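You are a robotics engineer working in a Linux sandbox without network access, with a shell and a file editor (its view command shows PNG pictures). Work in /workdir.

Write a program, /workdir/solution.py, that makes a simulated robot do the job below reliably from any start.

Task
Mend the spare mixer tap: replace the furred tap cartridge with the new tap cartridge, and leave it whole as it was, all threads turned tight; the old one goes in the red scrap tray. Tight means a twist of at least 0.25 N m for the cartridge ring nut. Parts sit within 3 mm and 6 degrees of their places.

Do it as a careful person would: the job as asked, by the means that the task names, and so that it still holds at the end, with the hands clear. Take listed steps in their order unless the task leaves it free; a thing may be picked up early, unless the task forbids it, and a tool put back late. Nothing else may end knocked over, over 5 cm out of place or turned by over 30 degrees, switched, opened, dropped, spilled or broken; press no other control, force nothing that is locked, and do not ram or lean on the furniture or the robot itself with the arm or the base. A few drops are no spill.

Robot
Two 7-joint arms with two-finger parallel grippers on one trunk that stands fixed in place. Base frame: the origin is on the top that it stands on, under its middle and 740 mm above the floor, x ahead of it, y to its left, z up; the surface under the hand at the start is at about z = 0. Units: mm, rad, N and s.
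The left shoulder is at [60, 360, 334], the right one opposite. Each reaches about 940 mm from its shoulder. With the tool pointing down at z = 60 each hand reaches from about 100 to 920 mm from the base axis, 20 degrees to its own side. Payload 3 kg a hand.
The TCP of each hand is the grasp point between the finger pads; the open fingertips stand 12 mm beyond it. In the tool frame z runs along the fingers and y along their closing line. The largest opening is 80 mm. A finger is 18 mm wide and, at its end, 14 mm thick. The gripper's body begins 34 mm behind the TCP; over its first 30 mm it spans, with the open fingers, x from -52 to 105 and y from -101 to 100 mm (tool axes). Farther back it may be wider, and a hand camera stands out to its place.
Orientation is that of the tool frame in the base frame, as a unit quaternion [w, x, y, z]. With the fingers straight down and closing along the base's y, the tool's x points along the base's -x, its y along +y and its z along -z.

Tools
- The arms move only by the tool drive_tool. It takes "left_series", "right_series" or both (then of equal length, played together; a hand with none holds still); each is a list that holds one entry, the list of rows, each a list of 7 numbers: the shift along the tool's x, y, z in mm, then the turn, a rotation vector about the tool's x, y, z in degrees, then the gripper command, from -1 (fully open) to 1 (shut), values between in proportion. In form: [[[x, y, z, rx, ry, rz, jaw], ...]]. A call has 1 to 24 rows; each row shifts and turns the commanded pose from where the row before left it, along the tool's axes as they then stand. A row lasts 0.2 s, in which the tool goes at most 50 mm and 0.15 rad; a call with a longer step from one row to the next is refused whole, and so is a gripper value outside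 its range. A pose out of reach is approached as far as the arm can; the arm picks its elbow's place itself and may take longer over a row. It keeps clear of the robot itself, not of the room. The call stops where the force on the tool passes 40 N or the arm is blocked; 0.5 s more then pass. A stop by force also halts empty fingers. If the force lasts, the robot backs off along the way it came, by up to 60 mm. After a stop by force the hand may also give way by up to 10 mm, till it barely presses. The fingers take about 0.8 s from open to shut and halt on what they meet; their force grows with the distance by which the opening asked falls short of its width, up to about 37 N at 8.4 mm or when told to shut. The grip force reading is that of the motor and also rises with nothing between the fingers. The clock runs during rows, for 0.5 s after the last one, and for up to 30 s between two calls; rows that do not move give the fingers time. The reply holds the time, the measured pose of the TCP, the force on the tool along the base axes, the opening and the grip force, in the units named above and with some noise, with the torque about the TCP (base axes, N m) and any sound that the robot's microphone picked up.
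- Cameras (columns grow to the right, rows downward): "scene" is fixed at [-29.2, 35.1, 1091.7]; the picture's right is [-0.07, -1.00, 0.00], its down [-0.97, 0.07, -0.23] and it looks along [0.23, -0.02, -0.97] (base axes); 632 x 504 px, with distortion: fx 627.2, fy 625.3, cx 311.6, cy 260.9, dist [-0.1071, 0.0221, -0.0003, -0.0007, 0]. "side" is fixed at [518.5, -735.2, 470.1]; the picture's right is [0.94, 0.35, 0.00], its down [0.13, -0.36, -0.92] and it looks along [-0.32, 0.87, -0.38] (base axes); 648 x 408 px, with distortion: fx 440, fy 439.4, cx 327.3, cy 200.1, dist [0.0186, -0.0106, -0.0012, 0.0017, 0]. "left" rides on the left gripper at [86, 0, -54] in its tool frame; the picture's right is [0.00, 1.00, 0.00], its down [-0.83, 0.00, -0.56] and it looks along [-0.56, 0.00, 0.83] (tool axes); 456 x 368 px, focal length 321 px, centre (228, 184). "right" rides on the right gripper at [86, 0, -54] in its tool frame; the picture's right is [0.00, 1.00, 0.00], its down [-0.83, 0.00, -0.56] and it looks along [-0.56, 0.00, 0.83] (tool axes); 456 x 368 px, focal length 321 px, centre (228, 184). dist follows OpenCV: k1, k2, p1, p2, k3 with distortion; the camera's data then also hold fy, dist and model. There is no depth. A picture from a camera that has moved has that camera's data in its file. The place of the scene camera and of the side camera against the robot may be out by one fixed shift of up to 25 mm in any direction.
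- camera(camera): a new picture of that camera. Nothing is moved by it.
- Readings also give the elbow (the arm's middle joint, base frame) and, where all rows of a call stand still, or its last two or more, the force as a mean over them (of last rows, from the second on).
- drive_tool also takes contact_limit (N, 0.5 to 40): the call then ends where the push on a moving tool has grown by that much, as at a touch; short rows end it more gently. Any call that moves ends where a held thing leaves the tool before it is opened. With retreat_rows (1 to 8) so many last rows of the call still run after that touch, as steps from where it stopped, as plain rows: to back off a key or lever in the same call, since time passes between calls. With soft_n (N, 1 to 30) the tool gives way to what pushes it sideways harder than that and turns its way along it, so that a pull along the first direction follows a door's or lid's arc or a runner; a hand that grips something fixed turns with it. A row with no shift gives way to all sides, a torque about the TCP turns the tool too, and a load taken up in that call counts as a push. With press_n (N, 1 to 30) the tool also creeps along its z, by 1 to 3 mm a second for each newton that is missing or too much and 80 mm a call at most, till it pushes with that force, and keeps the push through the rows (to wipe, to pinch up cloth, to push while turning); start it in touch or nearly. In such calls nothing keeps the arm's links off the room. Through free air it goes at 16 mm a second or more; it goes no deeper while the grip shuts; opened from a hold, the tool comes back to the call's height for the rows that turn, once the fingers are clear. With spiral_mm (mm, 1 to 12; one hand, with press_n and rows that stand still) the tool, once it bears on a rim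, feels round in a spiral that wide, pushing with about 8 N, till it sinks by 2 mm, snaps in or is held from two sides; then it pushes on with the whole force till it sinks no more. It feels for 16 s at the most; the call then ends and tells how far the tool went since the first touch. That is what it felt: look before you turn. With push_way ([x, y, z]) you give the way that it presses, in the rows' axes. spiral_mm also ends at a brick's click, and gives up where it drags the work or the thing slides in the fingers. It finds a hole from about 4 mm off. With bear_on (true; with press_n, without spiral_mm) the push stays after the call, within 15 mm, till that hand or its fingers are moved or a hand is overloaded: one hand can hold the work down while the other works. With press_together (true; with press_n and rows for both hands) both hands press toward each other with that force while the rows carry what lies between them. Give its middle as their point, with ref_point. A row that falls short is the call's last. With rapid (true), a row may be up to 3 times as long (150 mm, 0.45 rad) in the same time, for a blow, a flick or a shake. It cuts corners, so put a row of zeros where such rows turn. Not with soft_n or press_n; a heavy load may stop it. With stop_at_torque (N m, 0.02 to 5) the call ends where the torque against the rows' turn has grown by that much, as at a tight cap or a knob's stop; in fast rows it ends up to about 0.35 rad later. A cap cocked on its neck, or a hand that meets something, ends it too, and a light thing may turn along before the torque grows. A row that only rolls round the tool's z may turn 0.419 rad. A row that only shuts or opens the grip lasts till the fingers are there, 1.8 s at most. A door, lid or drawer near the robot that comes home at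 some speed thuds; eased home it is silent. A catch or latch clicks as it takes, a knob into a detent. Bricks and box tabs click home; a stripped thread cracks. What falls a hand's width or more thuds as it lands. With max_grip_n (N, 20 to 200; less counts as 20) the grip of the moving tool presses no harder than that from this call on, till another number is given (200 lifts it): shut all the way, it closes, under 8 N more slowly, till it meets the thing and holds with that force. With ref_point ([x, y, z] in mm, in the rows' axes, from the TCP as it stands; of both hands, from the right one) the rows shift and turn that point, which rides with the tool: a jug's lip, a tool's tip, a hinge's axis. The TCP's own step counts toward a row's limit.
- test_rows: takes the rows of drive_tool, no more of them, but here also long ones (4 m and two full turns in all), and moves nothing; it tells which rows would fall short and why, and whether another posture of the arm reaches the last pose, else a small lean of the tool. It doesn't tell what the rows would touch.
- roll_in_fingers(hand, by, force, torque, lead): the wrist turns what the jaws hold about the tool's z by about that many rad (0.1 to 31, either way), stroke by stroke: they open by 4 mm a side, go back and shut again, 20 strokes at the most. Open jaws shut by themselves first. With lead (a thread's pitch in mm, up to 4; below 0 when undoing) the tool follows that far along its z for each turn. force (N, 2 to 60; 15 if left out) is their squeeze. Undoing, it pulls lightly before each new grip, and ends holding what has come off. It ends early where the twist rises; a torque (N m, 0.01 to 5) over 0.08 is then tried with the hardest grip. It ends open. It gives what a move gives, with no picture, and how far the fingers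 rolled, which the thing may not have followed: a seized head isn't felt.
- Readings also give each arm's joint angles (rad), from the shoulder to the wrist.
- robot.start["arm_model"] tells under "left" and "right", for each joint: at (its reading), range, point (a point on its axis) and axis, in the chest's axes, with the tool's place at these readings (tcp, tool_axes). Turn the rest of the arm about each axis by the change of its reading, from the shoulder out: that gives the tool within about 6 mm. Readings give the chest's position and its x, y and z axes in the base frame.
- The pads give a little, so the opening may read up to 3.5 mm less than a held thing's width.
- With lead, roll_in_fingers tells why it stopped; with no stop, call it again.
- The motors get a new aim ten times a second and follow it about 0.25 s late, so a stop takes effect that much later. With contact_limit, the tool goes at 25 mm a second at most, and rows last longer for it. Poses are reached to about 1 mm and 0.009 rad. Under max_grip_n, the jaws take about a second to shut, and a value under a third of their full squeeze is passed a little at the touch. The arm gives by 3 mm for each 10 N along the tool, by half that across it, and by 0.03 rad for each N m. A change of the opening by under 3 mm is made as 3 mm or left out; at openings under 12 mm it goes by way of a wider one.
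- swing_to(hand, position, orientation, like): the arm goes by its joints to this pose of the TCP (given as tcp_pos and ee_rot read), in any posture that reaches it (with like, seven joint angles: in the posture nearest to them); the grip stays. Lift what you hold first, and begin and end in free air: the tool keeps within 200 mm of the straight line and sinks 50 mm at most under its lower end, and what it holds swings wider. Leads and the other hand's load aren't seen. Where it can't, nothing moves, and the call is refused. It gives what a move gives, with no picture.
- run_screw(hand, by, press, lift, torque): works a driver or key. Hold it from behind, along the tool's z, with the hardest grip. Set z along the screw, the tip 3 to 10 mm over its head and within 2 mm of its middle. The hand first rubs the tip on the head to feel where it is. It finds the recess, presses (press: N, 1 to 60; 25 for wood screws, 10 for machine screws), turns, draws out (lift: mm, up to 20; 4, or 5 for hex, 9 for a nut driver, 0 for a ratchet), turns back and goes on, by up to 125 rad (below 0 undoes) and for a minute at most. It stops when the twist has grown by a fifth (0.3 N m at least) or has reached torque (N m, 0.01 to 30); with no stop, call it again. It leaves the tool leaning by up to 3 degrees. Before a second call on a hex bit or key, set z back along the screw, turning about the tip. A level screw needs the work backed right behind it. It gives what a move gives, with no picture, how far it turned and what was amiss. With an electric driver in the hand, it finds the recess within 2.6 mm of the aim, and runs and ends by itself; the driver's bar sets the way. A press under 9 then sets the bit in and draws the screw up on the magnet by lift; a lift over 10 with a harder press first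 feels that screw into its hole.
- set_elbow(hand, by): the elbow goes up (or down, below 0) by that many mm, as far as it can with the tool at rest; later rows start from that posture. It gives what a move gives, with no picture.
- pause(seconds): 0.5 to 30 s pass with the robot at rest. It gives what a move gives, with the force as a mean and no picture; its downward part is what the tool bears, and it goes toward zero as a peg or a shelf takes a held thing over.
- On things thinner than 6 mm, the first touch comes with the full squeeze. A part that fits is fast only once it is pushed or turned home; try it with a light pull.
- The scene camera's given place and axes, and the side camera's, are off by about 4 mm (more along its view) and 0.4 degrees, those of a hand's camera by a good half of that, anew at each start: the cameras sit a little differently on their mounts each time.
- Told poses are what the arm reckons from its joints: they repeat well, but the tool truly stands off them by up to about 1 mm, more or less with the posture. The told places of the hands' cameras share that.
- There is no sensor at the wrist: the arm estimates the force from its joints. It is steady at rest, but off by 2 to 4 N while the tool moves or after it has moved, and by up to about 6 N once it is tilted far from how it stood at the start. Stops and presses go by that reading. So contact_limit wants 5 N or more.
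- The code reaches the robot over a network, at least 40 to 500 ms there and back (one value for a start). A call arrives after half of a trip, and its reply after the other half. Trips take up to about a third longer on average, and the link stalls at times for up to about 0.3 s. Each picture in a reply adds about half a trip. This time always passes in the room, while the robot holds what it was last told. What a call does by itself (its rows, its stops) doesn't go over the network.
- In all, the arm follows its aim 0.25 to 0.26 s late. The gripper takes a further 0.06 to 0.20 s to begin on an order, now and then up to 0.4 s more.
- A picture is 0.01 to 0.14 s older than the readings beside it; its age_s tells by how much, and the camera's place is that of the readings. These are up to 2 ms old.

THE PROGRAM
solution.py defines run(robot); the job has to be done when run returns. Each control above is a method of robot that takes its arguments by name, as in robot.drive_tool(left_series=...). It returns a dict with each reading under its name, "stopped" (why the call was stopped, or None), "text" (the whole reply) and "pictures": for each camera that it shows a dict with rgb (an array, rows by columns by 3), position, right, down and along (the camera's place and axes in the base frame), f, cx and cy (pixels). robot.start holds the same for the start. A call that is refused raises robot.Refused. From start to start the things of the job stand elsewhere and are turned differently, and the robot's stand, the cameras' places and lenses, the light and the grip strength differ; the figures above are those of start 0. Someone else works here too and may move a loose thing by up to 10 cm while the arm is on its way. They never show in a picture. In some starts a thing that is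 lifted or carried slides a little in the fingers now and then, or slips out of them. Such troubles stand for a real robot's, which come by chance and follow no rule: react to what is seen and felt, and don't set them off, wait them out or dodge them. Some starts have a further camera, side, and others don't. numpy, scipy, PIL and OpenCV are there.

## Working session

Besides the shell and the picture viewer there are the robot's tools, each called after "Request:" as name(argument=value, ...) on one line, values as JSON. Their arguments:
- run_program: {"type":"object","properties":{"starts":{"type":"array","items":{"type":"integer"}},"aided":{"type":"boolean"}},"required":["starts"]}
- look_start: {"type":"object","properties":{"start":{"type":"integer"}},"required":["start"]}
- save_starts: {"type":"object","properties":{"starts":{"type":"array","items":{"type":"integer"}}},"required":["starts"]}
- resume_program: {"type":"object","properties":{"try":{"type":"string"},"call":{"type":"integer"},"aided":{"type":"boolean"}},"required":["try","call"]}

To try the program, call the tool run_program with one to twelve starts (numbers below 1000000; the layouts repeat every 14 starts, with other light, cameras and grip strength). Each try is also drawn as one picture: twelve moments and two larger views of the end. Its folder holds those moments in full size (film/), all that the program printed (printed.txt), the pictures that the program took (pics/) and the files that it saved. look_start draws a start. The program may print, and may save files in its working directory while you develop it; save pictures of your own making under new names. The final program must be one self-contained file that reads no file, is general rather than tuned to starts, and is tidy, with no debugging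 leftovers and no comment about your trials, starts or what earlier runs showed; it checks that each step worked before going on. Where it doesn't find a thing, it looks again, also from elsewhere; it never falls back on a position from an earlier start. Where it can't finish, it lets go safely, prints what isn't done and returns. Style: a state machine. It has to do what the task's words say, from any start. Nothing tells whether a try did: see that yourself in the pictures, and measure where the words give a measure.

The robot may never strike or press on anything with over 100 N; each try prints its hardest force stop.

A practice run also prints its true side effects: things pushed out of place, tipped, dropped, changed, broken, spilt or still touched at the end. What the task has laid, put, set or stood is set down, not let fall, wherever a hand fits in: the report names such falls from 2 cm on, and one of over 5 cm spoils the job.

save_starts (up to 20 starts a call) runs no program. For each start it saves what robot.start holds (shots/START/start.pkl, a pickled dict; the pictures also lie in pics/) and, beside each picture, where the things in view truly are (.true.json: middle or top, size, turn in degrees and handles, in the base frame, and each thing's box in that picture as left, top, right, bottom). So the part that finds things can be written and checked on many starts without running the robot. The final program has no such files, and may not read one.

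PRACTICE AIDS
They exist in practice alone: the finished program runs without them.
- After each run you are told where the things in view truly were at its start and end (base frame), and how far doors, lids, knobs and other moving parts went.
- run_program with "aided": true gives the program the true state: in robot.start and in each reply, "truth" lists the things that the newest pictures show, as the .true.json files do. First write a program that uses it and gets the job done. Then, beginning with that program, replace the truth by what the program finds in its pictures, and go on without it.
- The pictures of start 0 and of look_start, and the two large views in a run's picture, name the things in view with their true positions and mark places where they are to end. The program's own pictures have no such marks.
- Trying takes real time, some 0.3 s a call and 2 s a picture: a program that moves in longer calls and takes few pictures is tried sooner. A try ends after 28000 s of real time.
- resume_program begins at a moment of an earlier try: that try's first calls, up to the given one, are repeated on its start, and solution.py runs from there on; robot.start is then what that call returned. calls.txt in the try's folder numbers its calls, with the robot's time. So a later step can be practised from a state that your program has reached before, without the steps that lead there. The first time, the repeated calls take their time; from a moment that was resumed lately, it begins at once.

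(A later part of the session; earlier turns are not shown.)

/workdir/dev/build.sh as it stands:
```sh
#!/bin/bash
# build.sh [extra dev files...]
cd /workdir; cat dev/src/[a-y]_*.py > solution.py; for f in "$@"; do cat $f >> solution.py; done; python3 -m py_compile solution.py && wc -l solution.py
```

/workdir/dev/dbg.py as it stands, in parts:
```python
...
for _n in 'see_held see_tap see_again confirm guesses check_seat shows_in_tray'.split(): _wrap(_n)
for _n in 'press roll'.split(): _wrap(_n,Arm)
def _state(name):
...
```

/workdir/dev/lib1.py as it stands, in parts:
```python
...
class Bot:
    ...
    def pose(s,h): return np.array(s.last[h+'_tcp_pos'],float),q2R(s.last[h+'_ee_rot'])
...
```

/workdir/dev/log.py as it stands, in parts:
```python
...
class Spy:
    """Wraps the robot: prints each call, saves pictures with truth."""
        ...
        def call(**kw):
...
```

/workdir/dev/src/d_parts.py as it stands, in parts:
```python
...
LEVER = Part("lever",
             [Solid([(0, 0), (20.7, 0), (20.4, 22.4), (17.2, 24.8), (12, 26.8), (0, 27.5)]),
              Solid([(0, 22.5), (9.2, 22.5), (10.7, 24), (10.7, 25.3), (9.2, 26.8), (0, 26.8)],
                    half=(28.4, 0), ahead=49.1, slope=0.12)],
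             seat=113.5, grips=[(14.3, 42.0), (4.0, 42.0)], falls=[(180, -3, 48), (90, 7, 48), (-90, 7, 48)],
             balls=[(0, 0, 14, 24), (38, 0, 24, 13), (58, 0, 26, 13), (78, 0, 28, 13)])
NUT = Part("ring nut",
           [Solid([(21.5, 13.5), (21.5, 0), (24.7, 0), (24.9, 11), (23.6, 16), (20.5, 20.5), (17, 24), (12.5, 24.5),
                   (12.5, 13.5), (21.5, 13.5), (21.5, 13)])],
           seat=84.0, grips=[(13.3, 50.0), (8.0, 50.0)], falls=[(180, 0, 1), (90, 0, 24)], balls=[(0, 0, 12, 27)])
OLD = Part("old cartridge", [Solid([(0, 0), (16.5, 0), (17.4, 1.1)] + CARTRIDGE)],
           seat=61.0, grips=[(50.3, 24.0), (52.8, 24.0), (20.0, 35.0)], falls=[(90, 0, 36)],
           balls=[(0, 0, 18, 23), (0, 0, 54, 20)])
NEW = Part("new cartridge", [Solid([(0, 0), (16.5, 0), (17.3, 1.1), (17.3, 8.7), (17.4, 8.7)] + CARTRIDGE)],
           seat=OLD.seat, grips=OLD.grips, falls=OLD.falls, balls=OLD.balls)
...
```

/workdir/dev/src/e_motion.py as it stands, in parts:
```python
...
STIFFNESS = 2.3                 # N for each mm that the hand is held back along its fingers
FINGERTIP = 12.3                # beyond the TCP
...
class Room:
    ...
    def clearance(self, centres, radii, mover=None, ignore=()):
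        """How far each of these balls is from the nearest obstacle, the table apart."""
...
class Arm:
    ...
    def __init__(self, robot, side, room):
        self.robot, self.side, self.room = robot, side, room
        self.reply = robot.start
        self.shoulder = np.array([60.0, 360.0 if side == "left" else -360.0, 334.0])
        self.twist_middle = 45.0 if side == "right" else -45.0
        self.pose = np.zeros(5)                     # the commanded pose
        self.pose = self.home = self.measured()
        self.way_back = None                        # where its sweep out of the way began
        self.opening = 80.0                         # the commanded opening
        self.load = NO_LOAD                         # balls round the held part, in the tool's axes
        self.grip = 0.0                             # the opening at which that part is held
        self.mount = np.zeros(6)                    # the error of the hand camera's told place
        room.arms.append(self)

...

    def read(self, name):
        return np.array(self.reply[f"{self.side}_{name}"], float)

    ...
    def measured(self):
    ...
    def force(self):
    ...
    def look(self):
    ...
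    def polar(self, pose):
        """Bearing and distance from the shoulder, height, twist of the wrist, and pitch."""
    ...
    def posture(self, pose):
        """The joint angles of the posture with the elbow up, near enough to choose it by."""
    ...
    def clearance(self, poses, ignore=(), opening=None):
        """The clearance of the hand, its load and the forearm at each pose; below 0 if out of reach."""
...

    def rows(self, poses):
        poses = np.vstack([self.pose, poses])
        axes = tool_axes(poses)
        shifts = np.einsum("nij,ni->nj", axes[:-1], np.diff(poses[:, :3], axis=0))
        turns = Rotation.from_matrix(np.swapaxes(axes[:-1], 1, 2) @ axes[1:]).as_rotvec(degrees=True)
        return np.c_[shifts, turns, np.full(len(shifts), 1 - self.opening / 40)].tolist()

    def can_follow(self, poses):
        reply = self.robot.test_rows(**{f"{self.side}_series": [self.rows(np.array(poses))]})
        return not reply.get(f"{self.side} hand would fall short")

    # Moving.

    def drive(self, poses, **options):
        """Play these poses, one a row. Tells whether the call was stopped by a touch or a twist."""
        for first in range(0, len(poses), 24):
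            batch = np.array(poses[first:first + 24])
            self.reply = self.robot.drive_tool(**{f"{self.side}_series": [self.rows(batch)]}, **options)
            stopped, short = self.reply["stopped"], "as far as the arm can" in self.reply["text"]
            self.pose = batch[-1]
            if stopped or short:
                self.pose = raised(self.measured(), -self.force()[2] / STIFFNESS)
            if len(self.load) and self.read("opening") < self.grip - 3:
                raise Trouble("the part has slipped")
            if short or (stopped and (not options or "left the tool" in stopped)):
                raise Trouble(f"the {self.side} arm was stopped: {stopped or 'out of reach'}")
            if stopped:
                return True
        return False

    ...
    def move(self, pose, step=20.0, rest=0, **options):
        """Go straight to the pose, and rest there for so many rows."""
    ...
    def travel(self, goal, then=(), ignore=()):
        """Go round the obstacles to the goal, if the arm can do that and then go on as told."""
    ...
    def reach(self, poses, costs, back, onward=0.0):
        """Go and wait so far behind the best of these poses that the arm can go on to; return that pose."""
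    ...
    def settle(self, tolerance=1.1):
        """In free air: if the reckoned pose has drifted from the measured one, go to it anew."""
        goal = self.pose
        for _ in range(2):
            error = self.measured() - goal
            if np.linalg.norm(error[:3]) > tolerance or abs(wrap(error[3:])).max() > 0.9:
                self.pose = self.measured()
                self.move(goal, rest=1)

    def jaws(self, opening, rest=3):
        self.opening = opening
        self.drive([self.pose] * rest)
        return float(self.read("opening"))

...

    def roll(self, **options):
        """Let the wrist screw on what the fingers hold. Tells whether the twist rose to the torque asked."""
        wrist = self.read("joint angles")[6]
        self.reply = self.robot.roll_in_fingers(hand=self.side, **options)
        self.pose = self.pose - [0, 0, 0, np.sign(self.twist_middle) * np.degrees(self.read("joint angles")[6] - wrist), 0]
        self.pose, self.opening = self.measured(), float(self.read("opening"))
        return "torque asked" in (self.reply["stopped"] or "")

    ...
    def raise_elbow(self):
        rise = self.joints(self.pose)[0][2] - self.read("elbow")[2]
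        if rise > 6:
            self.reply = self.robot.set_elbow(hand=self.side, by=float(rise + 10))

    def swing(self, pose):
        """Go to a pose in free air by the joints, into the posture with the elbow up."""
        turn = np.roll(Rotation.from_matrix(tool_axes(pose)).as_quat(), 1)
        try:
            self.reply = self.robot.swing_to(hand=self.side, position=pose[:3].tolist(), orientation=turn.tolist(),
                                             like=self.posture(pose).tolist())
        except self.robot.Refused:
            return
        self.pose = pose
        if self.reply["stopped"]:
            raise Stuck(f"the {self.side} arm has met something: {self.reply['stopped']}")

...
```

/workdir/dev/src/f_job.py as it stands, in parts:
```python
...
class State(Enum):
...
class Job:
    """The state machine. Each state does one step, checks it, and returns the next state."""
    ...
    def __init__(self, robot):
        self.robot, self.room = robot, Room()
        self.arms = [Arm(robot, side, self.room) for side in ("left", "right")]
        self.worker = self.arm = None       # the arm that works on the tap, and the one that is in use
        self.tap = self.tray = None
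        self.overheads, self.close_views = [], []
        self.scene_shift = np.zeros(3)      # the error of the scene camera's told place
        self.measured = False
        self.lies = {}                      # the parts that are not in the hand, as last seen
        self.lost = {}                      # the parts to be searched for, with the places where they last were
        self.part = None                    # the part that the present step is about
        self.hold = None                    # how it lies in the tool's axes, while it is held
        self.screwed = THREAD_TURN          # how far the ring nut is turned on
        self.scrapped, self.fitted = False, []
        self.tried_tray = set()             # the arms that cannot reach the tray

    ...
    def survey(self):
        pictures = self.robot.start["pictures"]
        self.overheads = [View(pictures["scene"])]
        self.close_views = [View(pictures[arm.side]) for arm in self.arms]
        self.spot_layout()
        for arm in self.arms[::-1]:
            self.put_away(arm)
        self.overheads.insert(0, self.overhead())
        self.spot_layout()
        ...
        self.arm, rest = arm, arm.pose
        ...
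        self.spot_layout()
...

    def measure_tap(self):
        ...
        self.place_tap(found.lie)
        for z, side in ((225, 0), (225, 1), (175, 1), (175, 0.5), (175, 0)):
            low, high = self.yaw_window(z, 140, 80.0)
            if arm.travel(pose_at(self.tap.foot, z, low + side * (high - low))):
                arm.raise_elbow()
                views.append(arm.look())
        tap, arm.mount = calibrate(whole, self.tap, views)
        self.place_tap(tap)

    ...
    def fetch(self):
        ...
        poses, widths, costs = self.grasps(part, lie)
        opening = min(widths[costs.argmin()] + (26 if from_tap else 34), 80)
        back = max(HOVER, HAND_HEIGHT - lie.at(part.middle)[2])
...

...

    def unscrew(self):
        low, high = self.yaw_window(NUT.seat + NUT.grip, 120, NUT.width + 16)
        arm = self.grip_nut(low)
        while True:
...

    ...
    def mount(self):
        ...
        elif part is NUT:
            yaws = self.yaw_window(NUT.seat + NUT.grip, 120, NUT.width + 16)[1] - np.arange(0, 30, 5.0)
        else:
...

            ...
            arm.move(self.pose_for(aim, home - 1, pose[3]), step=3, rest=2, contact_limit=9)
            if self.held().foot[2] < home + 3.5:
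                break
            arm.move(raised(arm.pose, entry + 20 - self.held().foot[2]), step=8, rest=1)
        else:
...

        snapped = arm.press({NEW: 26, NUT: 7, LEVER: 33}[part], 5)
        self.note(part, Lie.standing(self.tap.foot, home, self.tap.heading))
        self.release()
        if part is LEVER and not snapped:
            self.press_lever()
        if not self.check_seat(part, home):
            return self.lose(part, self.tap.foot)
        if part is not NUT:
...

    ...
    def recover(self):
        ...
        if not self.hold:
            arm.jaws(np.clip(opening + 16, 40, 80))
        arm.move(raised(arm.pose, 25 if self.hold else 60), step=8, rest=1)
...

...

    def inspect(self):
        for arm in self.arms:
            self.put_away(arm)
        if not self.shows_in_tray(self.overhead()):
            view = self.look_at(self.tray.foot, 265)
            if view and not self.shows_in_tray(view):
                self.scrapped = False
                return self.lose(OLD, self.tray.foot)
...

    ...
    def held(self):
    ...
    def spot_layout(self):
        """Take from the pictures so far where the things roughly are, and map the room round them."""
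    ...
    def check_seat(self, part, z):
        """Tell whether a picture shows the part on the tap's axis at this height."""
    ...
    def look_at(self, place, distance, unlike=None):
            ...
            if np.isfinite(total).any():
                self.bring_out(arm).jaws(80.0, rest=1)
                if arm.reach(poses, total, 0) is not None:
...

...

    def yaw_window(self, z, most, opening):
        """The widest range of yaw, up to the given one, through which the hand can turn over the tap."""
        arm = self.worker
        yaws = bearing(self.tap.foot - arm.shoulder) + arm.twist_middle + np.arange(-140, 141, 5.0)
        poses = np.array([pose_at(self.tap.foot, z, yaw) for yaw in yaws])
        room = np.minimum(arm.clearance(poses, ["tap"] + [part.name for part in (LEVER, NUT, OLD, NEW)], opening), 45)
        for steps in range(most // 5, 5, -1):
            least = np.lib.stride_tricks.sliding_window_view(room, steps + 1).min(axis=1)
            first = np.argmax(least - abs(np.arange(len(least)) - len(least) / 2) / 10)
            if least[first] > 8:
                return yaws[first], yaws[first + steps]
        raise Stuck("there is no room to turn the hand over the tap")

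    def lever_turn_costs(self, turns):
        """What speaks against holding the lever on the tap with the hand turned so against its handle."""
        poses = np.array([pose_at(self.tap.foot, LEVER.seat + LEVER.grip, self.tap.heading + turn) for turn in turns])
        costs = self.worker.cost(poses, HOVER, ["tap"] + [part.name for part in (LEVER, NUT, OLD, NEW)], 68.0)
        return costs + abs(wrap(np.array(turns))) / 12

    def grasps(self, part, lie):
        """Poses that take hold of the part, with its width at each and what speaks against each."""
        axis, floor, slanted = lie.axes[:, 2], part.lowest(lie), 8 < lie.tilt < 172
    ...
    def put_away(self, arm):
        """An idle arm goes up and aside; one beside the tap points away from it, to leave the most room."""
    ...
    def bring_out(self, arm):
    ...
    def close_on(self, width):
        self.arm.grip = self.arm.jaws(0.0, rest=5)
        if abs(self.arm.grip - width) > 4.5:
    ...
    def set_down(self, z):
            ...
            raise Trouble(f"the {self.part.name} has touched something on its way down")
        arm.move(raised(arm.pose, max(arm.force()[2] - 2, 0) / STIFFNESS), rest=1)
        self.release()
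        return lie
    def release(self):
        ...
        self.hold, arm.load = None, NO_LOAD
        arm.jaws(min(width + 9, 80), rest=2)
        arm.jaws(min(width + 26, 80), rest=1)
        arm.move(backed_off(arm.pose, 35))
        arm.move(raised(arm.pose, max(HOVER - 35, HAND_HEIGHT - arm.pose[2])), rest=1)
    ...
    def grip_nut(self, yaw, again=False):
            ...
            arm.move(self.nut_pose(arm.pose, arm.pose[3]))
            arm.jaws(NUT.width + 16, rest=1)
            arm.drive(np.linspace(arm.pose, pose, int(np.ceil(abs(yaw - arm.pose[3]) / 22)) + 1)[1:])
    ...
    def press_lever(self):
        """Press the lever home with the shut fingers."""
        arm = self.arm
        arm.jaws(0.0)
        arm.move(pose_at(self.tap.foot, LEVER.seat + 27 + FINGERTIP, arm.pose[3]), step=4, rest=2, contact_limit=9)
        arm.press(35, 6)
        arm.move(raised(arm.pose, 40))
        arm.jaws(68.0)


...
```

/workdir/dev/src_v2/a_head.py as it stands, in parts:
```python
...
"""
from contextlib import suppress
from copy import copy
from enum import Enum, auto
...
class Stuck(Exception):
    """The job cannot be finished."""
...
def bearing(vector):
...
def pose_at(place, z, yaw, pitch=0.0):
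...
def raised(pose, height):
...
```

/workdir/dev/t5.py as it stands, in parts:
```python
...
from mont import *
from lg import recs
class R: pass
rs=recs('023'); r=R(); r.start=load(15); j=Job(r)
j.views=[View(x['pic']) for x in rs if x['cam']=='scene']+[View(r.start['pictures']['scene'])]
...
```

Request:
resume_program(try="033_start35", call=384, aided=true)

```text
start 35: the program ran to its end; ended at 727 s after 11 calls; force stops 0; side effects: none; picture: runs/036_start35/film.png
truly, at the start (base frame, mm): new tap cartridge middle [103.0, 79.0, 34.0], turned 28.0 degrees; cartridge ring nut middle [260.0, 140.0, 96.0], turned -180.0 degrees; mixer lever middle [260.0, 174.0, 129.0], turned -180.0 degrees; scrap dish top [255.0, -360.0, 4.0], turned -90.0 degrees; leaflet middle [553.0, -47.0, 133.0], turned -87.0 degrees; third socket switch middle [809.0, -405.0, 287.0], turned to -7.0 degrees (shut -7.0, open 7.0); fourth socket switch middle [809.0, -435.0, 287.0], turned to 7.0 degrees (shut -7.0, open 7.0); hobby tool box lid middle [684.0, 490.0, 167.0], turned to -0.0 degrees (shut 0.0, open 105.0)
truly, at the end (base frame, mm): new tap cartridge middle [259.0, 140.0, 95.0], turned 68.0 degrees; cartridge ring nut middle [260.0, 140.0, 96.0], turned -31.0 degrees; mixer lever middle [259.0, 173.0, 129.0], turned -179.0 degrees; furred tap cartridge middle [245.0, -364.0, 38.0], turned 113.0 degrees; scrap dish top [255.0, -360.0, 4.0], turned -90.0 degrees; leaflet middle [553.0, -47.0, 133.0], turned -87.0 degrees
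truly, parts that move: third socket switch turns from -7 (shut) to 7 (open) degrees: -7 at the start, -7 to -7 on the way, -7 at the end; fourth socket switch turns from -7 (shut) to 7 (open) degrees: 7 at the start, 7 to 7 on the way, 7 at the end; hobby tool box lid turns from 0 (shut) to 105 (open) degrees: -0 at the start, -0 to -0 on the way, -0 at the end
```

```bash
cd /workdir; for d in runs/03[4-6]*; do echo $d; cut -c1-420 $d/dbg.txt; done
```

```text
runs/034_start35
  1 drive r t669 [260.2 139.3 148.1] 89.8 -0.2 F[-1.7  0.8  0.3] Mz-0.09 o42.2 g35 q3 0.5  
  2 drive r t670 [259.8 139.7 148.1] 89.8 0.1 F[-0.8  1.5 -0.7] Mz-0.09 o42.2 g35 q3 0.5  
  3 drive r t672 [259.6 139.8 140.6] 89.9 0.1 F[-1.1  0.1  1.9] Mz-0.08 o42.2 g36 q3 0.5 stopped in row 5 (right hand): the force on the tool changed 
  4 drive r t675 [259.6 138.8 129.1] 89.7 0.5 F[-1.7 -1.5  6.7] Mz-0.03 o42.2 g35 q3 0.5 stopped in row 3 (right hand): it sank and bears again, or i ['the right tool went since the first touch: [0.2, -0.8, -11.1]']
stopped in row 3 (right hand): it sank and bears again, or is held from two sides; the commanded pose is now the measured one .581, -0.188]
right_elbow: [164.0, -219.0, 609.9]
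right joints allow a turn about the tool's z of: [2.443, -4.014]
the right tool went since the first touch: [0.2, -0.8, -11.1]
chest position: [0.1, 0.0, 334.2]
chest axes: [[1.0, 0.0, 0.0], [0.0, 1.0, 0.0], [0.0, 0.0, 1.0]]
stopped in row 3 (right hand): it sank and bears again, or is held from two sides; the commanded pose is now the measured one
  5 drive r t678 [259.1 139.2 162.8] 89.8 0.4 F[-1.3  0.4 -0.1] Mz-0.05 o42.2 g35 q3 0.5  
  6 pic right ['run', '<module>'] new ta [259, 140, 95] 68 0 | cartri [260, 140, 96] -31 0 | mixer  [259, 174, 164] -179 0
  7 drive r t680 [261.2 139.4 148. ] 90.3 -0.0 F[-2.   0.2 -0.1] Mz-0.11 o42.2 g36 q3 0.5  
  8 drive r t681 [262.8 139.8 147.8] 89.8 0.0 F[-1.7  0.6  0.8] Mz-0.11 o42.2 g35 q3 0.5  
  9 drive r t682 [262.9 139.7 148.6] 89.8 0.0 F[-1.4  1.   0.3] Mz-0.14 o42.2 g35 q3 0.5  
  10 drive r t684 [262.5 139.4 142.7] 89.8 0.0 F[-1.5  0.2  1. ] Mz-0.23 o42.2 g35 q3 0.5 stopped in row 5 (right hand): the force on the tool changed 
  11 drive r t688 [260.  138.7 129.2] 89.7 0.4 F[-3.4 -0.6  6.8] Mz-0.08 o42.2 g35 q3 0.5 stopped in row 3 (right hand): it sank and bears again, or i ['the right tool went since the first touch: [-1.8, -1.2, -12.9]']
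stopped in row 3 (right hand): it sank and bears again, or is held from two sides; the commanded pose is now the measured one 585, -0.188]
right_elbow: [165.0, -220.0, 610.0]
right joints allow a turn about the tool's z of: [2.443, -4.014]
the right tool went since the first touch: [-1.8, -1.2, -12.9]
chest position: [0.1, 0.0, 334.2]
chest axes: [[1.0, 0.0, 0.0], [0.0, 1.0, 0.0], [0.0, 0.0, 1.0]]
stopped in row 3 (right hand): it sank and bears again, or is held from two sides; the commanded pose is now the measured one
  12 drive r t690 [259.9 138.7 163.5] 89.7 0.4 F[-1.8  0.9 -0.1] Mz-0.13 o42.2 g35 q3 0.5  
  13 pic right ['run', '<module>'] new ta [259, 140, 95] 68 0 | cartri [260, 140, 96] -31 0 | mixer  [259, 173, 165] -179 0
  14 drive r t692 [260.1 141.8 147.8] 90.2 0.1 F[-1.9  0.5  0.7] Mz-0.09 o42.2 g35 q3 0.5  
  15 drive r t693 [260.  141.8 142.7] 90.2 0.1 F[-1.5 -0.6  2. ] Mz-0.02 o42.2 g35 q3 0.5 stopped in row 4 (right hand): the force on the tool changed 
  16 drive r t698 [259.9 139.  129.2] 90.2 0.3 F[-2.1 -1.4  8.2] Mz0.0 o42.2 g35 q3 0.5 stopped in row 3 (right hand): it sank and bears again, or i ['the right tool went since the first touch: [-0.2, -2.8, -13.3]']
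stopped in row 3 (right hand): it sank and bears again, or is held from two sides; the commanded pose is now the measured one 588, -0.195]
right_elbow: [166.0, -219.9, 609.0]
right joints allow a turn about the tool's z of: [2.443, -4.014]
the right tool went since the first touch: [-0.2, -2.8, -13.3]
chest position: [0.1, 0.0, 334.2]
chest axes: [[1.0, 0.0, 0.0], [0.0, 1.0, 0.0], [0.0, 0.0, 1.0]]
stopped in row 3 (right hand): it sank and bears again, or is held from two sides; the commanded pose is now the measured one
  17 drive r t701 [259.4 138.4 162.9] 90.2 0.2 F[-2.1  0.6 -0.6] Mz-0.09 o42.2 g35 q3 0.5  
  18 pic right ['run', '<module>'] new ta [259, 140, 95] 68 0 | cartri [260, 140, 96] -31 0 | mixer  [258, 173, 164] -179 0
  19 drive r t703 [257.4 136.5 148.3] 90.2 0.2 F[-0.7  1.3  0.3] Mz-0.04 o42.2 g35 q3 0.5  
  20 drive r t704 [257.5 138.  147.8] 89.7 -0.2 F[-1.2  0.2  0.6] Mz-0.11 o42.2 g35 q3 0.5  
  21 drive r t705 [258.2 137.2 148.2] 90.2 0.2 F[-1.4  0.3 -0.7] Mz-0.14 o42.2 g35 q3 0.5  
  22 drive r t708 [259.9 138.8 131.3] 90.2 0.4 F[-0.8  2.1  0.1] Mz-0.09 o42.2 g35 q3 0.5 stopped in row 9 (right hand): the force on the tool changed 
  23 drive r t710 [259.3 138.4 162.7] 90.1 0.3 F[-1.1  0.9 -0.4] Mz-0.07 o42.2 g35 q3 0.5  
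  24 pic right ['run', '<module>'] new ta [259, 140, 95] 68 0 | cartri [260, 140, 96] -31 0 | mixer  [258, 173, 164] -179 0
  25 drive r t712 [258.6 135.5 147.2] 90.2 0.2 F[-1.   1.7  0.5] Mz-0.06 o42.2 g34 q3 0.5  
  26 drive r t713 [260.1 136.7 148.4] 89.7 -0.3 F[-1.8  1.   0.2] Mz-0.07 o42.2 g35 q3 0.5  
  27 drive r t714 [259.2 135.5 148. ] 90.2 0.1 F[-0.2  0.  -0.3] Mz-0.1 o42.2 g35 q3 0.5  
  28 drive r t716 [259.6 136.5 141.7] 90.2 0.2 F[-1.7  2.   1.7] Mz-0.19 o42.2 g35 q3 0.5 stopped in row 6 (right hand): the force on the tool changed 
  29 drive r t721 [259.9 138.9 129.2] 90.2 0.1 F[-1.7  2.6  7.2] Mz0.02 o42.2 g35 q3 0.5 stopped in row 3 (right hand): it sank and bears again, or i ['the right tool went since the first touch: [0.2, 2.1, -12.4]']
stopped in row 3 (right hand): it sank and bears again, or is held from two sides; the commanded pose is now the measured one  0.592, -0.19]
right_elbow: [166.1, -219.9, 608.9]
right joints allow a turn about the tool's z of: [2.443, -4.014]
the right tool went since the first touch: [0.2, 2.1, -12.4]
chest position: [0.1, 0.0, 334.2]
chest axes: [[1.0, 0.0, 0.0], [0.0, 1.0, 0.0], [0.0, 0.0, 1.0]]
stopped in row 3 (right hand): it sank and bears again, or is held from two sides; the commanded pose is now the measured one
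  30 drive r t723 [259.4 138.3 162.9] 90.2 0.1 F[-0.1  0.6 -1.2] Mz-0.16 o42.2 g35 q3 0.5  
  31 pic right ['run', '<module>'] new ta [259, 140, 95] 68 0 | cartri [260, 140, 96] -31 0 | mixer  [258, 173, 164] -179 0
runs/035_start35
  1 drive r t700 [260.2 139.1 128. ] 89.8 0.4 F[-3.7 -4.9 14.7] Mz-0.04 o42.2 g35 q3 0.5  
  2 drive r t703 [260.2 139.1 127.9] 89.8 0.4 F[-1.6  0.4  2.3] Mz-0.05 o46.0 g0 q3 0.5  ['heard: pop']
  3 drive r t705 [260.2 139.1 128. ] 89.8 0.4 F[-1.6  0.3  2.1] Mz-0.05 o68.0 g0 q3 0.5  
  4 drive r t707 [259.8 138.6 183.1] 89.8 0.4 F[-1.6  0.9  1.2] Mz-0.05 o68.0 g0 q3 0.5  
  5 pic right ['run', '<module>'] new ta [259, 140, 95] 68 0 | cartri [260, 140, 96] -31 0 | mixer  [259, 174, 126] -179 6 | furred [245, -364, 38] 113 0
runs/036_start35
  1 drive r t709 [260.5 138.6 192.2] 89.8 0.1 F[-1.6  0.2  0.9] Mz-0.06 o0.0 g24 q3 0.5  
  2 drive r t712 [260.8 138.9 153.4] 89.9 -0.3 F[-1.9 -1.9  6. ] Mz-0.08 o0.0 g24 q3 0.5 stopped in row 12 (right hand): the force on the tool change ['heard: snap']
  3 drive r t714 [260.9 138.9 152.9] 89.9 -0.2 F[-3.5 -2.5  9.4] Mz-0.06 o0.0 g23 q3 0.5  
  4 drive r t716 [260.7 138.8 152.7] 89.8 -0.1 F[-5.2 -6.6 19.2] Mz-0.05 o0.0 g23 q3 0.5  
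  5 drive r t718 [260.7 138.8 152.7] 89.8 -0.1 F[ -6.7 -10.6  28.9] Mz-0.03 o0.0 g24 q3 0.5  
  6 drive r t720 [260.7 138.8 152.7] 90.0 -0.1 F[ -7.3 -12.5  33.8] Mz-0.01 o0.0 g23 q3 0.5  
  7 drive r t722 [260.9 138.7 153.9] 89.8 -0.2 F[-2.1  0.7  1.6] Mz-0.1 o0.0 g24 q3 0.5  
    7 press False  
  8 drive r t723 [260.4 138.6 193. ] 89.8 -0.2 F[-0.8  0.6  1.3] Mz-0.19 o0.0 g24 q3 0.5  
  9 drive r t725 [260.5 138.7 193.9] 89.8 -0.2 F[-0.6  1.4  1.3] Mz-0.16 o67.6 g0 q3 0.5  
  10 drive r t727 [260.2 138.7 213.6] 89.8 -0.2 F[-1.3  0.   0.6] Mz-0.12 o67.6 g0 q3 0.5  
  11 pic right ['run', '<module>'] new ta [259, 140, 95] 68 0 | cartri [260, 140, 96] -31 0 | mixer  [259, 173, 129] -179 0 | furred [245, -364, 38] 113 0
```

```bash
cd /workdir; cat > dev/x3.py <<'E'

def run(robot):
    r=Spy(robot); job=Job(r); arm=job.arm=job.worker=job.arms[0]; arm.opening=66; base=arm.pose.copy()
    def rows(ops,**k):
        arm.reply=r.drive_tool(left_series=[[[0,0,0,0,0,0,1-o/40] for o in ops]],**k); arm.opening=ops[-1]
        if arm.reply['stopped']: arm.pose=arm.measured()
    for off in (0,1,2):
        for mode in range(3):
            arm.move(base+np.r_[-off,0,0,0,0],rest=1)
            if mode==0: rows([0]*5)
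            if mode==1: rows([56,53,50,47,0,0,0])
            if mode==2: rows([0]*5,max_grip_n=150)
            rows([66]*2,max_grip_n=200)
E
dev/build.sh dev/log.py dev/dbg.py dev/x3.py
```

```text
1733 solution.py
```

Request:
resume_program(try="033_start29", call=69, aided=true)

```text
start 29: the program ran to its end; ended at 140 s after 27 calls; force stops 4, the hardest at 50 N; side effects: none; picture: runs/037_start29/film.png
truly, at the start (base frame, mm): new tap cartridge middle [250.0, 476.0, 34.0], turned -90.0 degrees; cartridge ring nut middle [354.0, 339.0, 96.0], turned 135.0 degrees; mixer lever middle [377.0, 363.0, 129.0], turned 135.0 degrees; scrap dish top [162.0, 190.0, 4.0], turned 37.0 degrees; leaflet middle [380.0, 26.0, 133.0], turned -134.0 degrees
truly, at the end (base frame, mm): new tap cartridge middle [250.0, 476.0, 34.0], turned -90.0 degrees; cartridge ring nut middle [354.0, 339.0, 97.0], turned -104.0 degrees; mixer lever middle [606.0, 367.0, 16.0], turned 101.0 degrees; furred tap cartridge middle [354.0, 339.0, 95.0], turned 135.0 degrees; scrap dish top [162.0, 190.0, 4.0], turned 37.0 degrees; red scrap tray middle [162.0, 190.0, 13.0], turned 37.0 degrees; leaflet middle [380.0, 26.0, 133.0], turned -134.0 degrees; third socket switch middle [356.0, -434.0, 287.0], turned to -7.0 degrees (shut -7.0, open 7.0); fourth socket switch middle [335.0, -455.0, 287.0], turned to 7.0 degrees (shut -7.0, open 7.0)
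truly, parts that move: third socket switch turns from -7 (shut) to 7 (open) degrees: -7 at the start, -7 to -7 on the way, -7 at the end; fourth socket switch turns from -7 (shut) to 7 (open) degrees: 7 at the start, 7 to 7 on the way, 7 at the end; hobby tool box lid turns from 0 (shut) to 105 (open) degrees: -0 at the start, -0 to -0 on the way, -0 at the end
```

```bash
cd /workdir; for d in runs/037*; do echo $d; cut -c1-150 $d/dbg.txt; done
```

```text
runs/037_start29
  1 drive l t104 [352.6 340.4  97.7] -109.0 0.0 F[ 0.  -0.2  1.4] Mz0.0 o66.3 g0 q3 0.8  
  2 drive l t105 [353.9 339.9  97.8] -109.0 0.0 F[ 0.7 -0.5  1.5] Mz-0.03 o49.1 g30 q3 0.8 stopped in row 1 (left hand): the force on the tool passed 
  3 drive l t106 [353.9 339.9  97.7] -109.0 0.0 F[-0.7 -0.7  1. ] Mz0.02 o66.3 g0 q3 0.8  ['stops so far: 1, the hardest at 40 N']
  4 drive l t107 [352.7 340.1  97.6] -109.4 0.0 F[ 0.7 -0.9  0.5] Mz0.01 o66.3 g0 q3 0.8  ['stops so far: 1, the hardest at 40 N']
  5 drive l t110 [353.8 339.7  97.9] -109.5 -0.2 F[ 3.1 -1.4  0.5] Mz0.03 o49.1 g30 q3 0.8  ['stops so far: 1, the hardest at 40 N']
  6 drive l t111 [352.8 340.2  97.7] -109.5 -0.2 F[1.9 0.1 1. ] Mz-0.01 o66.3 g0 q3 0.8  ['stops so far: 1, the hardest at 40 N']
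  7 drive l t112 [352.8 340.2  97.8] -109.5 -0.1 F[1.4 0.7 1.4] Mz-0.01 o66.3 g0 q3 0.8  ['stops so far: 1, the hardest at 40 N']
  8 drive l t113 [353.8 339.7  97.7] -109.6 -0.2 F[1.8 0.6 1.5] Mz0.03 o49.1 g30 q3 0.8 stopped in row 1 (left hand): the force on the tool passed i [
  9 drive l t115 [353.8 339.7  97.7] -109.6 -0.1 F[0.9 0.5 1. ] Mz0.03 o66.3 g0 q3 0.8  ['stops so far: 2, the hardest at 40 N']
  10 drive l t116 [351.7 340.4  97.5] -109.6 -0.2 F[1.7 0.  1.3] Mz-0.01 o66.3 g0 q3 0.8  ['stops so far: 2, the hardest at 40 N']
  11 drive l t117 [353.7 339.7  97.8] -109.7 -0.2 F[ 2.9 -0.4  1.7] Mz0.07 o49.1 g30 q3 0.8 stopped in row 1 (left hand): the force on the tool passed
  12 drive l t118 [353.6 339.7  97.6] -109.7 -0.2 F[0.7 1.2 1.7] Mz0.0 o66.3 g0 q3 0.8  ['stops so far: 3, the hardest at 45 N']
  13 drive l t119 [351.8 340.3  97.6] -109.7 -0.2 F[1.2 0.7 1.7] Mz-0.03 o66.3 g0 q3 0.9  ['stops so far: 3, the hardest at 45 N']
  14 drive l t122 [353.9 339.7  97.8] -109.4 -0.1 F[ 4.5 -0.3  2.4] Mz0.16 o49.1 g29 q3 0.8  ['stops so far: 3, the hardest at 45 N']
  15 drive l t123 [354.  339.7  97.8] -109.4 -0.1 F[-0.   0.1  1.4] Mz0.05 o66.3 g0 q3 0.8  ['stops so far: 3, the hardest at 45 N']
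  16 drive l t124 [354.  339.7  97.8] -109.4 0.0 F[-0.6 -0.1  1.5] Mz0.05 o66.3 g0 q3 0.8  ['stops so far: 3, the hardest at 45 N']
  17 drive l t126 [354.  339.7  97.7] -109.4 -0.1 F[-0.3  0.   1.6] Mz0.1 o49.1 g30 q3 0.8  ['stops so far: 3, the hardest at 45 N']
  18 drive l t128 [353.9 339.7  97.6] -109.4 -0.1 F[-0.6 -0.3  1.6] Mz0.0 o66.3 g0 q3 0.8  ['stops so far: 3, the hardest at 45 N']
  19 drive l t128 [351.  340.3  97.6] -109.4 -0.1 F[-0.2 -0.1  1.3] Mz-0.06 o66.3 g0 q3 0.8  ['stops so far: 3, the hardest at 45 N']
  20 drive l t130 [353.8 339.3  97.6] -109.5 -0.1 F[ 1.3 -0.5  1.1] Mz-0.09 o49.1 g30 q3 0.9 stopped in row 1 (left hand): the force on the tool passe
  21 drive l t131 [353.3 339.4  97.7] -109.5 -0.1 F[-0.4 -0.3  0.9] Mz0.04 o66.3 g0 q3 0.8  ['stops so far: 4, the hardest at 50 N']
  22 drive l t132 [350.4 340.3  97.6] -109.5 -0.1 F[ 0.7 -0.1  1.7] Mz-0.06 o66.3 g0 q3 0.9  ['stops so far: 4, the hardest at 50 N']
  23 drive l t134 [353.4 339.2  98.6] -109.7 -0.1 F[ 7.  -2.2  1.1] Mz-0.13 o49.1 g29 q3 0.9  ['stops so far: 4, the hardest at 50 N']
  24 drive l t136 [353.5 339.2  98.5] -109.7 -0.1 F[-0.6 -0.1  1.1] Mz-0.13 o66.3 g0 q3 0.9  ['stops so far: 4, the hardest at 50 N']
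  25 drive l t137 [353.5 339.2  98.5] -109.7 -0.1 F[-0.6 -0.1  1.1] Mz-0.13 o66.3 g0 q3 0.9  ['stops so far: 4, the hardest at 50 N']
  26 drive l t139 [353.5 339.2  98.5] -109.7 -0.1 F[-0.8 -0.   1.3] Mz-0.14 o49.1 g29 q3 0.9  ['stops so far: 4, the hardest at 50 N']
  27 drive l t140 [353.5 339.2  98.5] -109.7 -0.1 F[-0.7 -0.   1.1] Mz-0.13 o66.3 g0 q3 0.9  ['stops so far: 4, the hardest at 50 N']
```

```bash
cd /workdir/dev; cat > ed.py <<'E'
a='/workdir/dev/src/a_head.py'; b='/workdir/dev/src/b_view.py'; c='/workdir/dev/src/c_survey.py'
d='/workdir/dev/src/d_parts.py'; e='/workdir/dev/src/e_motion.py'; j='/workdir/dev/src/f_job.py'
def sub(f,x,y,n=1):
    s=open(f).read(); assert s.count(x)==n,(f,x,s.count(x)); open(f,'w').write(s.replace(x,y))
def between(f,x,y,new):
    s=open(f).read(); assert s.count(x)==1,(x,s.count(x)); i=s.index(x); k=s.index(y,i+len(x)); open(f,'w').write(s[:i]+new+s[k:])
E
python3 - <<'E'
from ed import *
sub(a,"from contextlib import suppress\n","import re\nfrom contextlib import suppress\n")
sub(e,"""        self.mount = np.zeros(6) ""","""        self.latched = False                        # whether the last catch that it heard snapped in, or popped out
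        self.mount = np.zeros(6) """)
sub(e,"""    def read(self, name):
""","""    def call(self, control, **arguments):
        self.reply = getattr(self.robot, control)(**arguments)
        for sound in re.findall(r"\\b(?:snap|pop)\\b", self.reply["text"]):
            self.latched = sound == "snap"

    def read(self, name):
""")
sub(e,"""    def rows(self, poses):
""","""    def series(self, poses, openings=None):
""")
sub(e,"""        return np.c_[shifts, turns, np.full(len(shifts), 1 - self.opening / 40)].tolist()
""","""        grips = 1 - np.array(openings or [self.opening] * len(shifts)) / 40
        return {f"{self.side}_series": [np.c_[shifts, turns, grips].tolist()]}
""")
sub(e,"""        reply = self.robot.test_rows(**{f"{self.side}_series": [self.rows(np.array(poses))]})
        return not reply.get(f"{self.side} hand would fall short")
""","""        return not self.robot.test_rows(**self.series(poses)).get(f"{self.side} hand would fall short")
""")
sub(e,"def drive(self, poses, **options):","def drive(self, poses, openings=None, **options):")
sub(e,"""self.reply = self.robot.drive_tool(**{f"{self.side}_series": [self.rows(batch)]}, **options)""","""self.call("drive_tool", **self.series(batch, openings), **options)""")
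between(e,"    def jaws(self","    def roll(",'''    def jaws(self, *openings):
        """Take the fingers through these openings, one a row, and return the opening that they reach."""
        openings = np.clip(openings + openings[-1:], 0, 80).tolist()
        self.opening = openings[-1]
        self.drive([self.pose] * len(openings), openings)
        return float(self.read("opening"))

    def press(self, force, depth):
        """Push straight down with up to this force, but no more than so deep, or till a catch snaps in."""
        floor = self.measured()[2] - depth
        for _ in range(10):
            missing = force - self.force()[2]
            if missing < 2 or self.latched or self.measured()[2] < floor:
                break
            self.move(raised(self.pose, -min(0.7 * missing + 1, 9) / STIFFNESS), step=2, rest=3)
        self.ease()

    def ease(self):
        """Take the push off what the hand bears on, without pulling at it."""
        self.move(raised(self.pose, max(self.measured()[2] - 0.8 - self.pose[2], 0)), step=4, rest=1)

    def feel_in(self):
        """Bear on a rim and feel round in a spiral, till what the hand holds sinks home."""
        self.drive([self.pose] * 3, press_n=12, spiral_mm=4)
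        self.pose = self.measured()

''')
sub(e,"self.reply = self.robot.roll_in_fingers(hand=self.side, **options)",'self.call("roll_in_fingers", hand=self.side, **options)')
sub(e,"self.reply = self.robot.set_elbow(hand=self.side, by=float(rise + 10))",'self.call("set_elbow", hand=self.side, by=float(rise + 10))')
sub(e,"""            self.reply = self.robot.swing_to(hand=self.side, position=pose[:3].tolist(), orientation=turn.tolist(),
                                             like=self.posture(pose).tolist())
""","""            self.call("swing_to", hand=self.side, position=pose[:3].tolist(), orientation=turn.tolist(),
                      like=self.posture(pose).tolist())
""")
sub(j,"self.arm.grip = self.arm.jaws(0.0, rest=5)","self.arm.grip = self.arm.jaws(width + 6, width + 3, width, width - 3, 0, 0)")
sub(j,"self.bring_out(arm).jaws(80.0, rest=1)","self.bring_out(arm).jaws(80)")
sub(j,"""        arm.jaws(min(width + 9, 80), rest=2)
        arm.jaws(min(width + 26, 80), rest=1)
""","""        arm.jaws(width + 3, width + 9, width + 26)
""")
sub(j,"arm.jaws(NUT.width + 16, rest=1)","arm.jaws(NUT.width + 16)")
sub(j,"arm.jaws(np.clip(opening + 16, 40, 80))","arm.jaws(max(opening + 16, 40))")
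sub(j,"opening = min(widths[costs.argmin()] + (26 if from_tap else 34), 80)","opening = min(widths[costs.argmin()] + (26 if from_tap else 34), 80)")
sub(j,"""        arm.move(raised(arm.pose, max(arm.force()[2] - 2, 0) / STIFFNESS), rest=1)
""","""        arm.ease()
""")
sub(j,"""            if self.held().foot[2] < home + 3.5:
                break
""","""            if part is LEVER and self.held().foot[2] > home + 3.5:
                arm.feel_in()
            if self.held().foot[2] < home + 3.5:
                break
""")
sub(j,"        snapped = arm.press(","        arm.press(")
sub(j,"""        if part is LEVER and not snapped:
            self.press_lever()
        if not self.check_seat(part, home):
""","""        for _ in range(2):
            if part is LEVER and not arm.latched:
                self.press_lever()
        if not self.check_seat(part, home) or part is LEVER and not arm.latched:
""")
sub(j,"""        arm.jaws(0.0)
        arm.move(pose_at(self.tap.foot, LEVER.seat + 27 + FINGERTIP, arm.pose[3]), step=4, rest=2, contact_limit=9)
        arm.press(35, 6)
        arm.move(raised(arm.pose, 40))
        arm.jaws(68.0)
""","""        arm.jaws(0)
        top = pose_at(self.tap.foot, LEVER.seat + 27 + FINGERTIP, arm.pose[3])
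        arm.move(raised(top, 40))
        arm.move(top, step=4, rest=2, contact_limit=9)
        arm.press(35, 6)
        arm.move(raised(top, 40))
        arm.jaws(68)
""")
sub(j,"""    def inspect(self):
        for arm in self.arms:
            self.put_away(arm)
""","""    def inspect(self):
        for arm in self.arms:
            self.put_away(arm)
        if not self.worker.latched:
            self.fitted.remove(LEVER)
            return State.DECIDE
""")
# yaw window checked by the robot
between(j,"    def yaw_window(","    def lever_turn_costs",'''    def yaw_window(self, z, most, opening):
        """With the hand over the tap: the widest range of yaw, up to the given one, that it has at this height."""
        arm = self.worker
        yaws = bearing(self.tap.foot - arm.shoulder) + arm.twist_middle + np.arange(-140, 141, 5.0)
        poses = np.array([pose_at(self.tap.foot, z, yaw) for yaw in yaws])
        room = np.minimum(arm.clearance(poses, ["tap"] + [part.name for part in (LEVER, NUT, OLD, NEW)], opening), 45)
        steps = most // 5
        while steps > 5:
            least = np.lib.stride_tricks.sliding_window_view(room, steps + 1).min(axis=1)
            first = np.argmax(least - abs(np.arange(len(least)) - len(least) / 2) / 10)
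            if least[first] < 8:
                steps -= 1
                continue
            barred = [end for end, beyond in ((first, -4), (first + steps, 4))
                      if not arm.can_turn(poses[first + steps // 2], poses[end] + [0, 0, -2, beyond, 0])]
            if not barred:
                return yaws[first], yaws[first + steps]
            room[barred] = 0
        raise Stuck("there is no room to turn the hand over the tap")

''')
sub(e,"""    # Moving.
""","""    def can_turn(self, start, end):
        \"\"\"Tell whether the hand, now above the start, could turn to its yaw, go down to it and turn on to the end.\"\"\"
        above = raised(start, self.pose[2] - start[2])
        turn = self.polar(start)[3] - self.polar(self.pose)[3]
        return self.can_follow([*np.linspace(above - [0, 0, 0, turn, 0], above, 4), *np.linspace(start, end, 4)])

    # Moving.
""")
sub(j,"""        for z, side in ((225, 0), (225, 1), (175, 1), (175, 0.5), (175, 0)):
            low, high = self.yaw_window(z, 140, 80.0)
            if arm.travel(pose_at(self.tap.foot, z, low + side * (high - low))):
                arm.raise_elbow()
                views.append(arm.look())
""","""        for z, sides in ((225, (0, 1)), (175, (1, 0.5, 0))):
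            low, high = self.yaw_window(z, 140, 80)
            for side in sides:
                if arm.travel(pose_at(self.tap.foot, z, low + side * (high - low))):
                    arm.raise_elbow()
                    views.append(arm.look())
""")
sub(j,"""        self.spot_layout()
        if NEW not in self.lies:
""","""        self.spot_layout()
        self.strokes = self.yaw_window(NUT.seat + NUT.grip, 120, NUT.width + 16)
        if NEW not in self.lies:
""")
sub(j,"""        low, high = self.yaw_window(NUT.seat + NUT.grip, 120, NUT.width + 16)
""","""        low, high = self.strokes
""",2)
sub(j,"yaws = self.yaw_window(NUT.seat + NUT.grip, 120, NUT.width + 16)[1] -","yaws = self.strokes[1] -")
sub(j,"""        self.scrapped, self.fitted = False, []
""","""        self.strokes = None                 # the yaws between which the hand can turn the ring nut
        self.scrapped, self.fitted = False, []
""")
E
sed -i "s/for _n in 'press roll'.split(): _wrap(_n,Arm)/for _n in 'roll'.split(): _wrap(_n,Arm)\n_yw=Job.yaw_window\ndef _y(s,*a): r=_yw(s,*a); _p('    window',a,np.array(r)); return r\nJob.yaw_window=_y/" dbg.py
./build.sh dev/log.py dev/dbg.py; grep -n 'rest=' src/f_job.py | grep jaws
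```

```text
1762 solution.py
```

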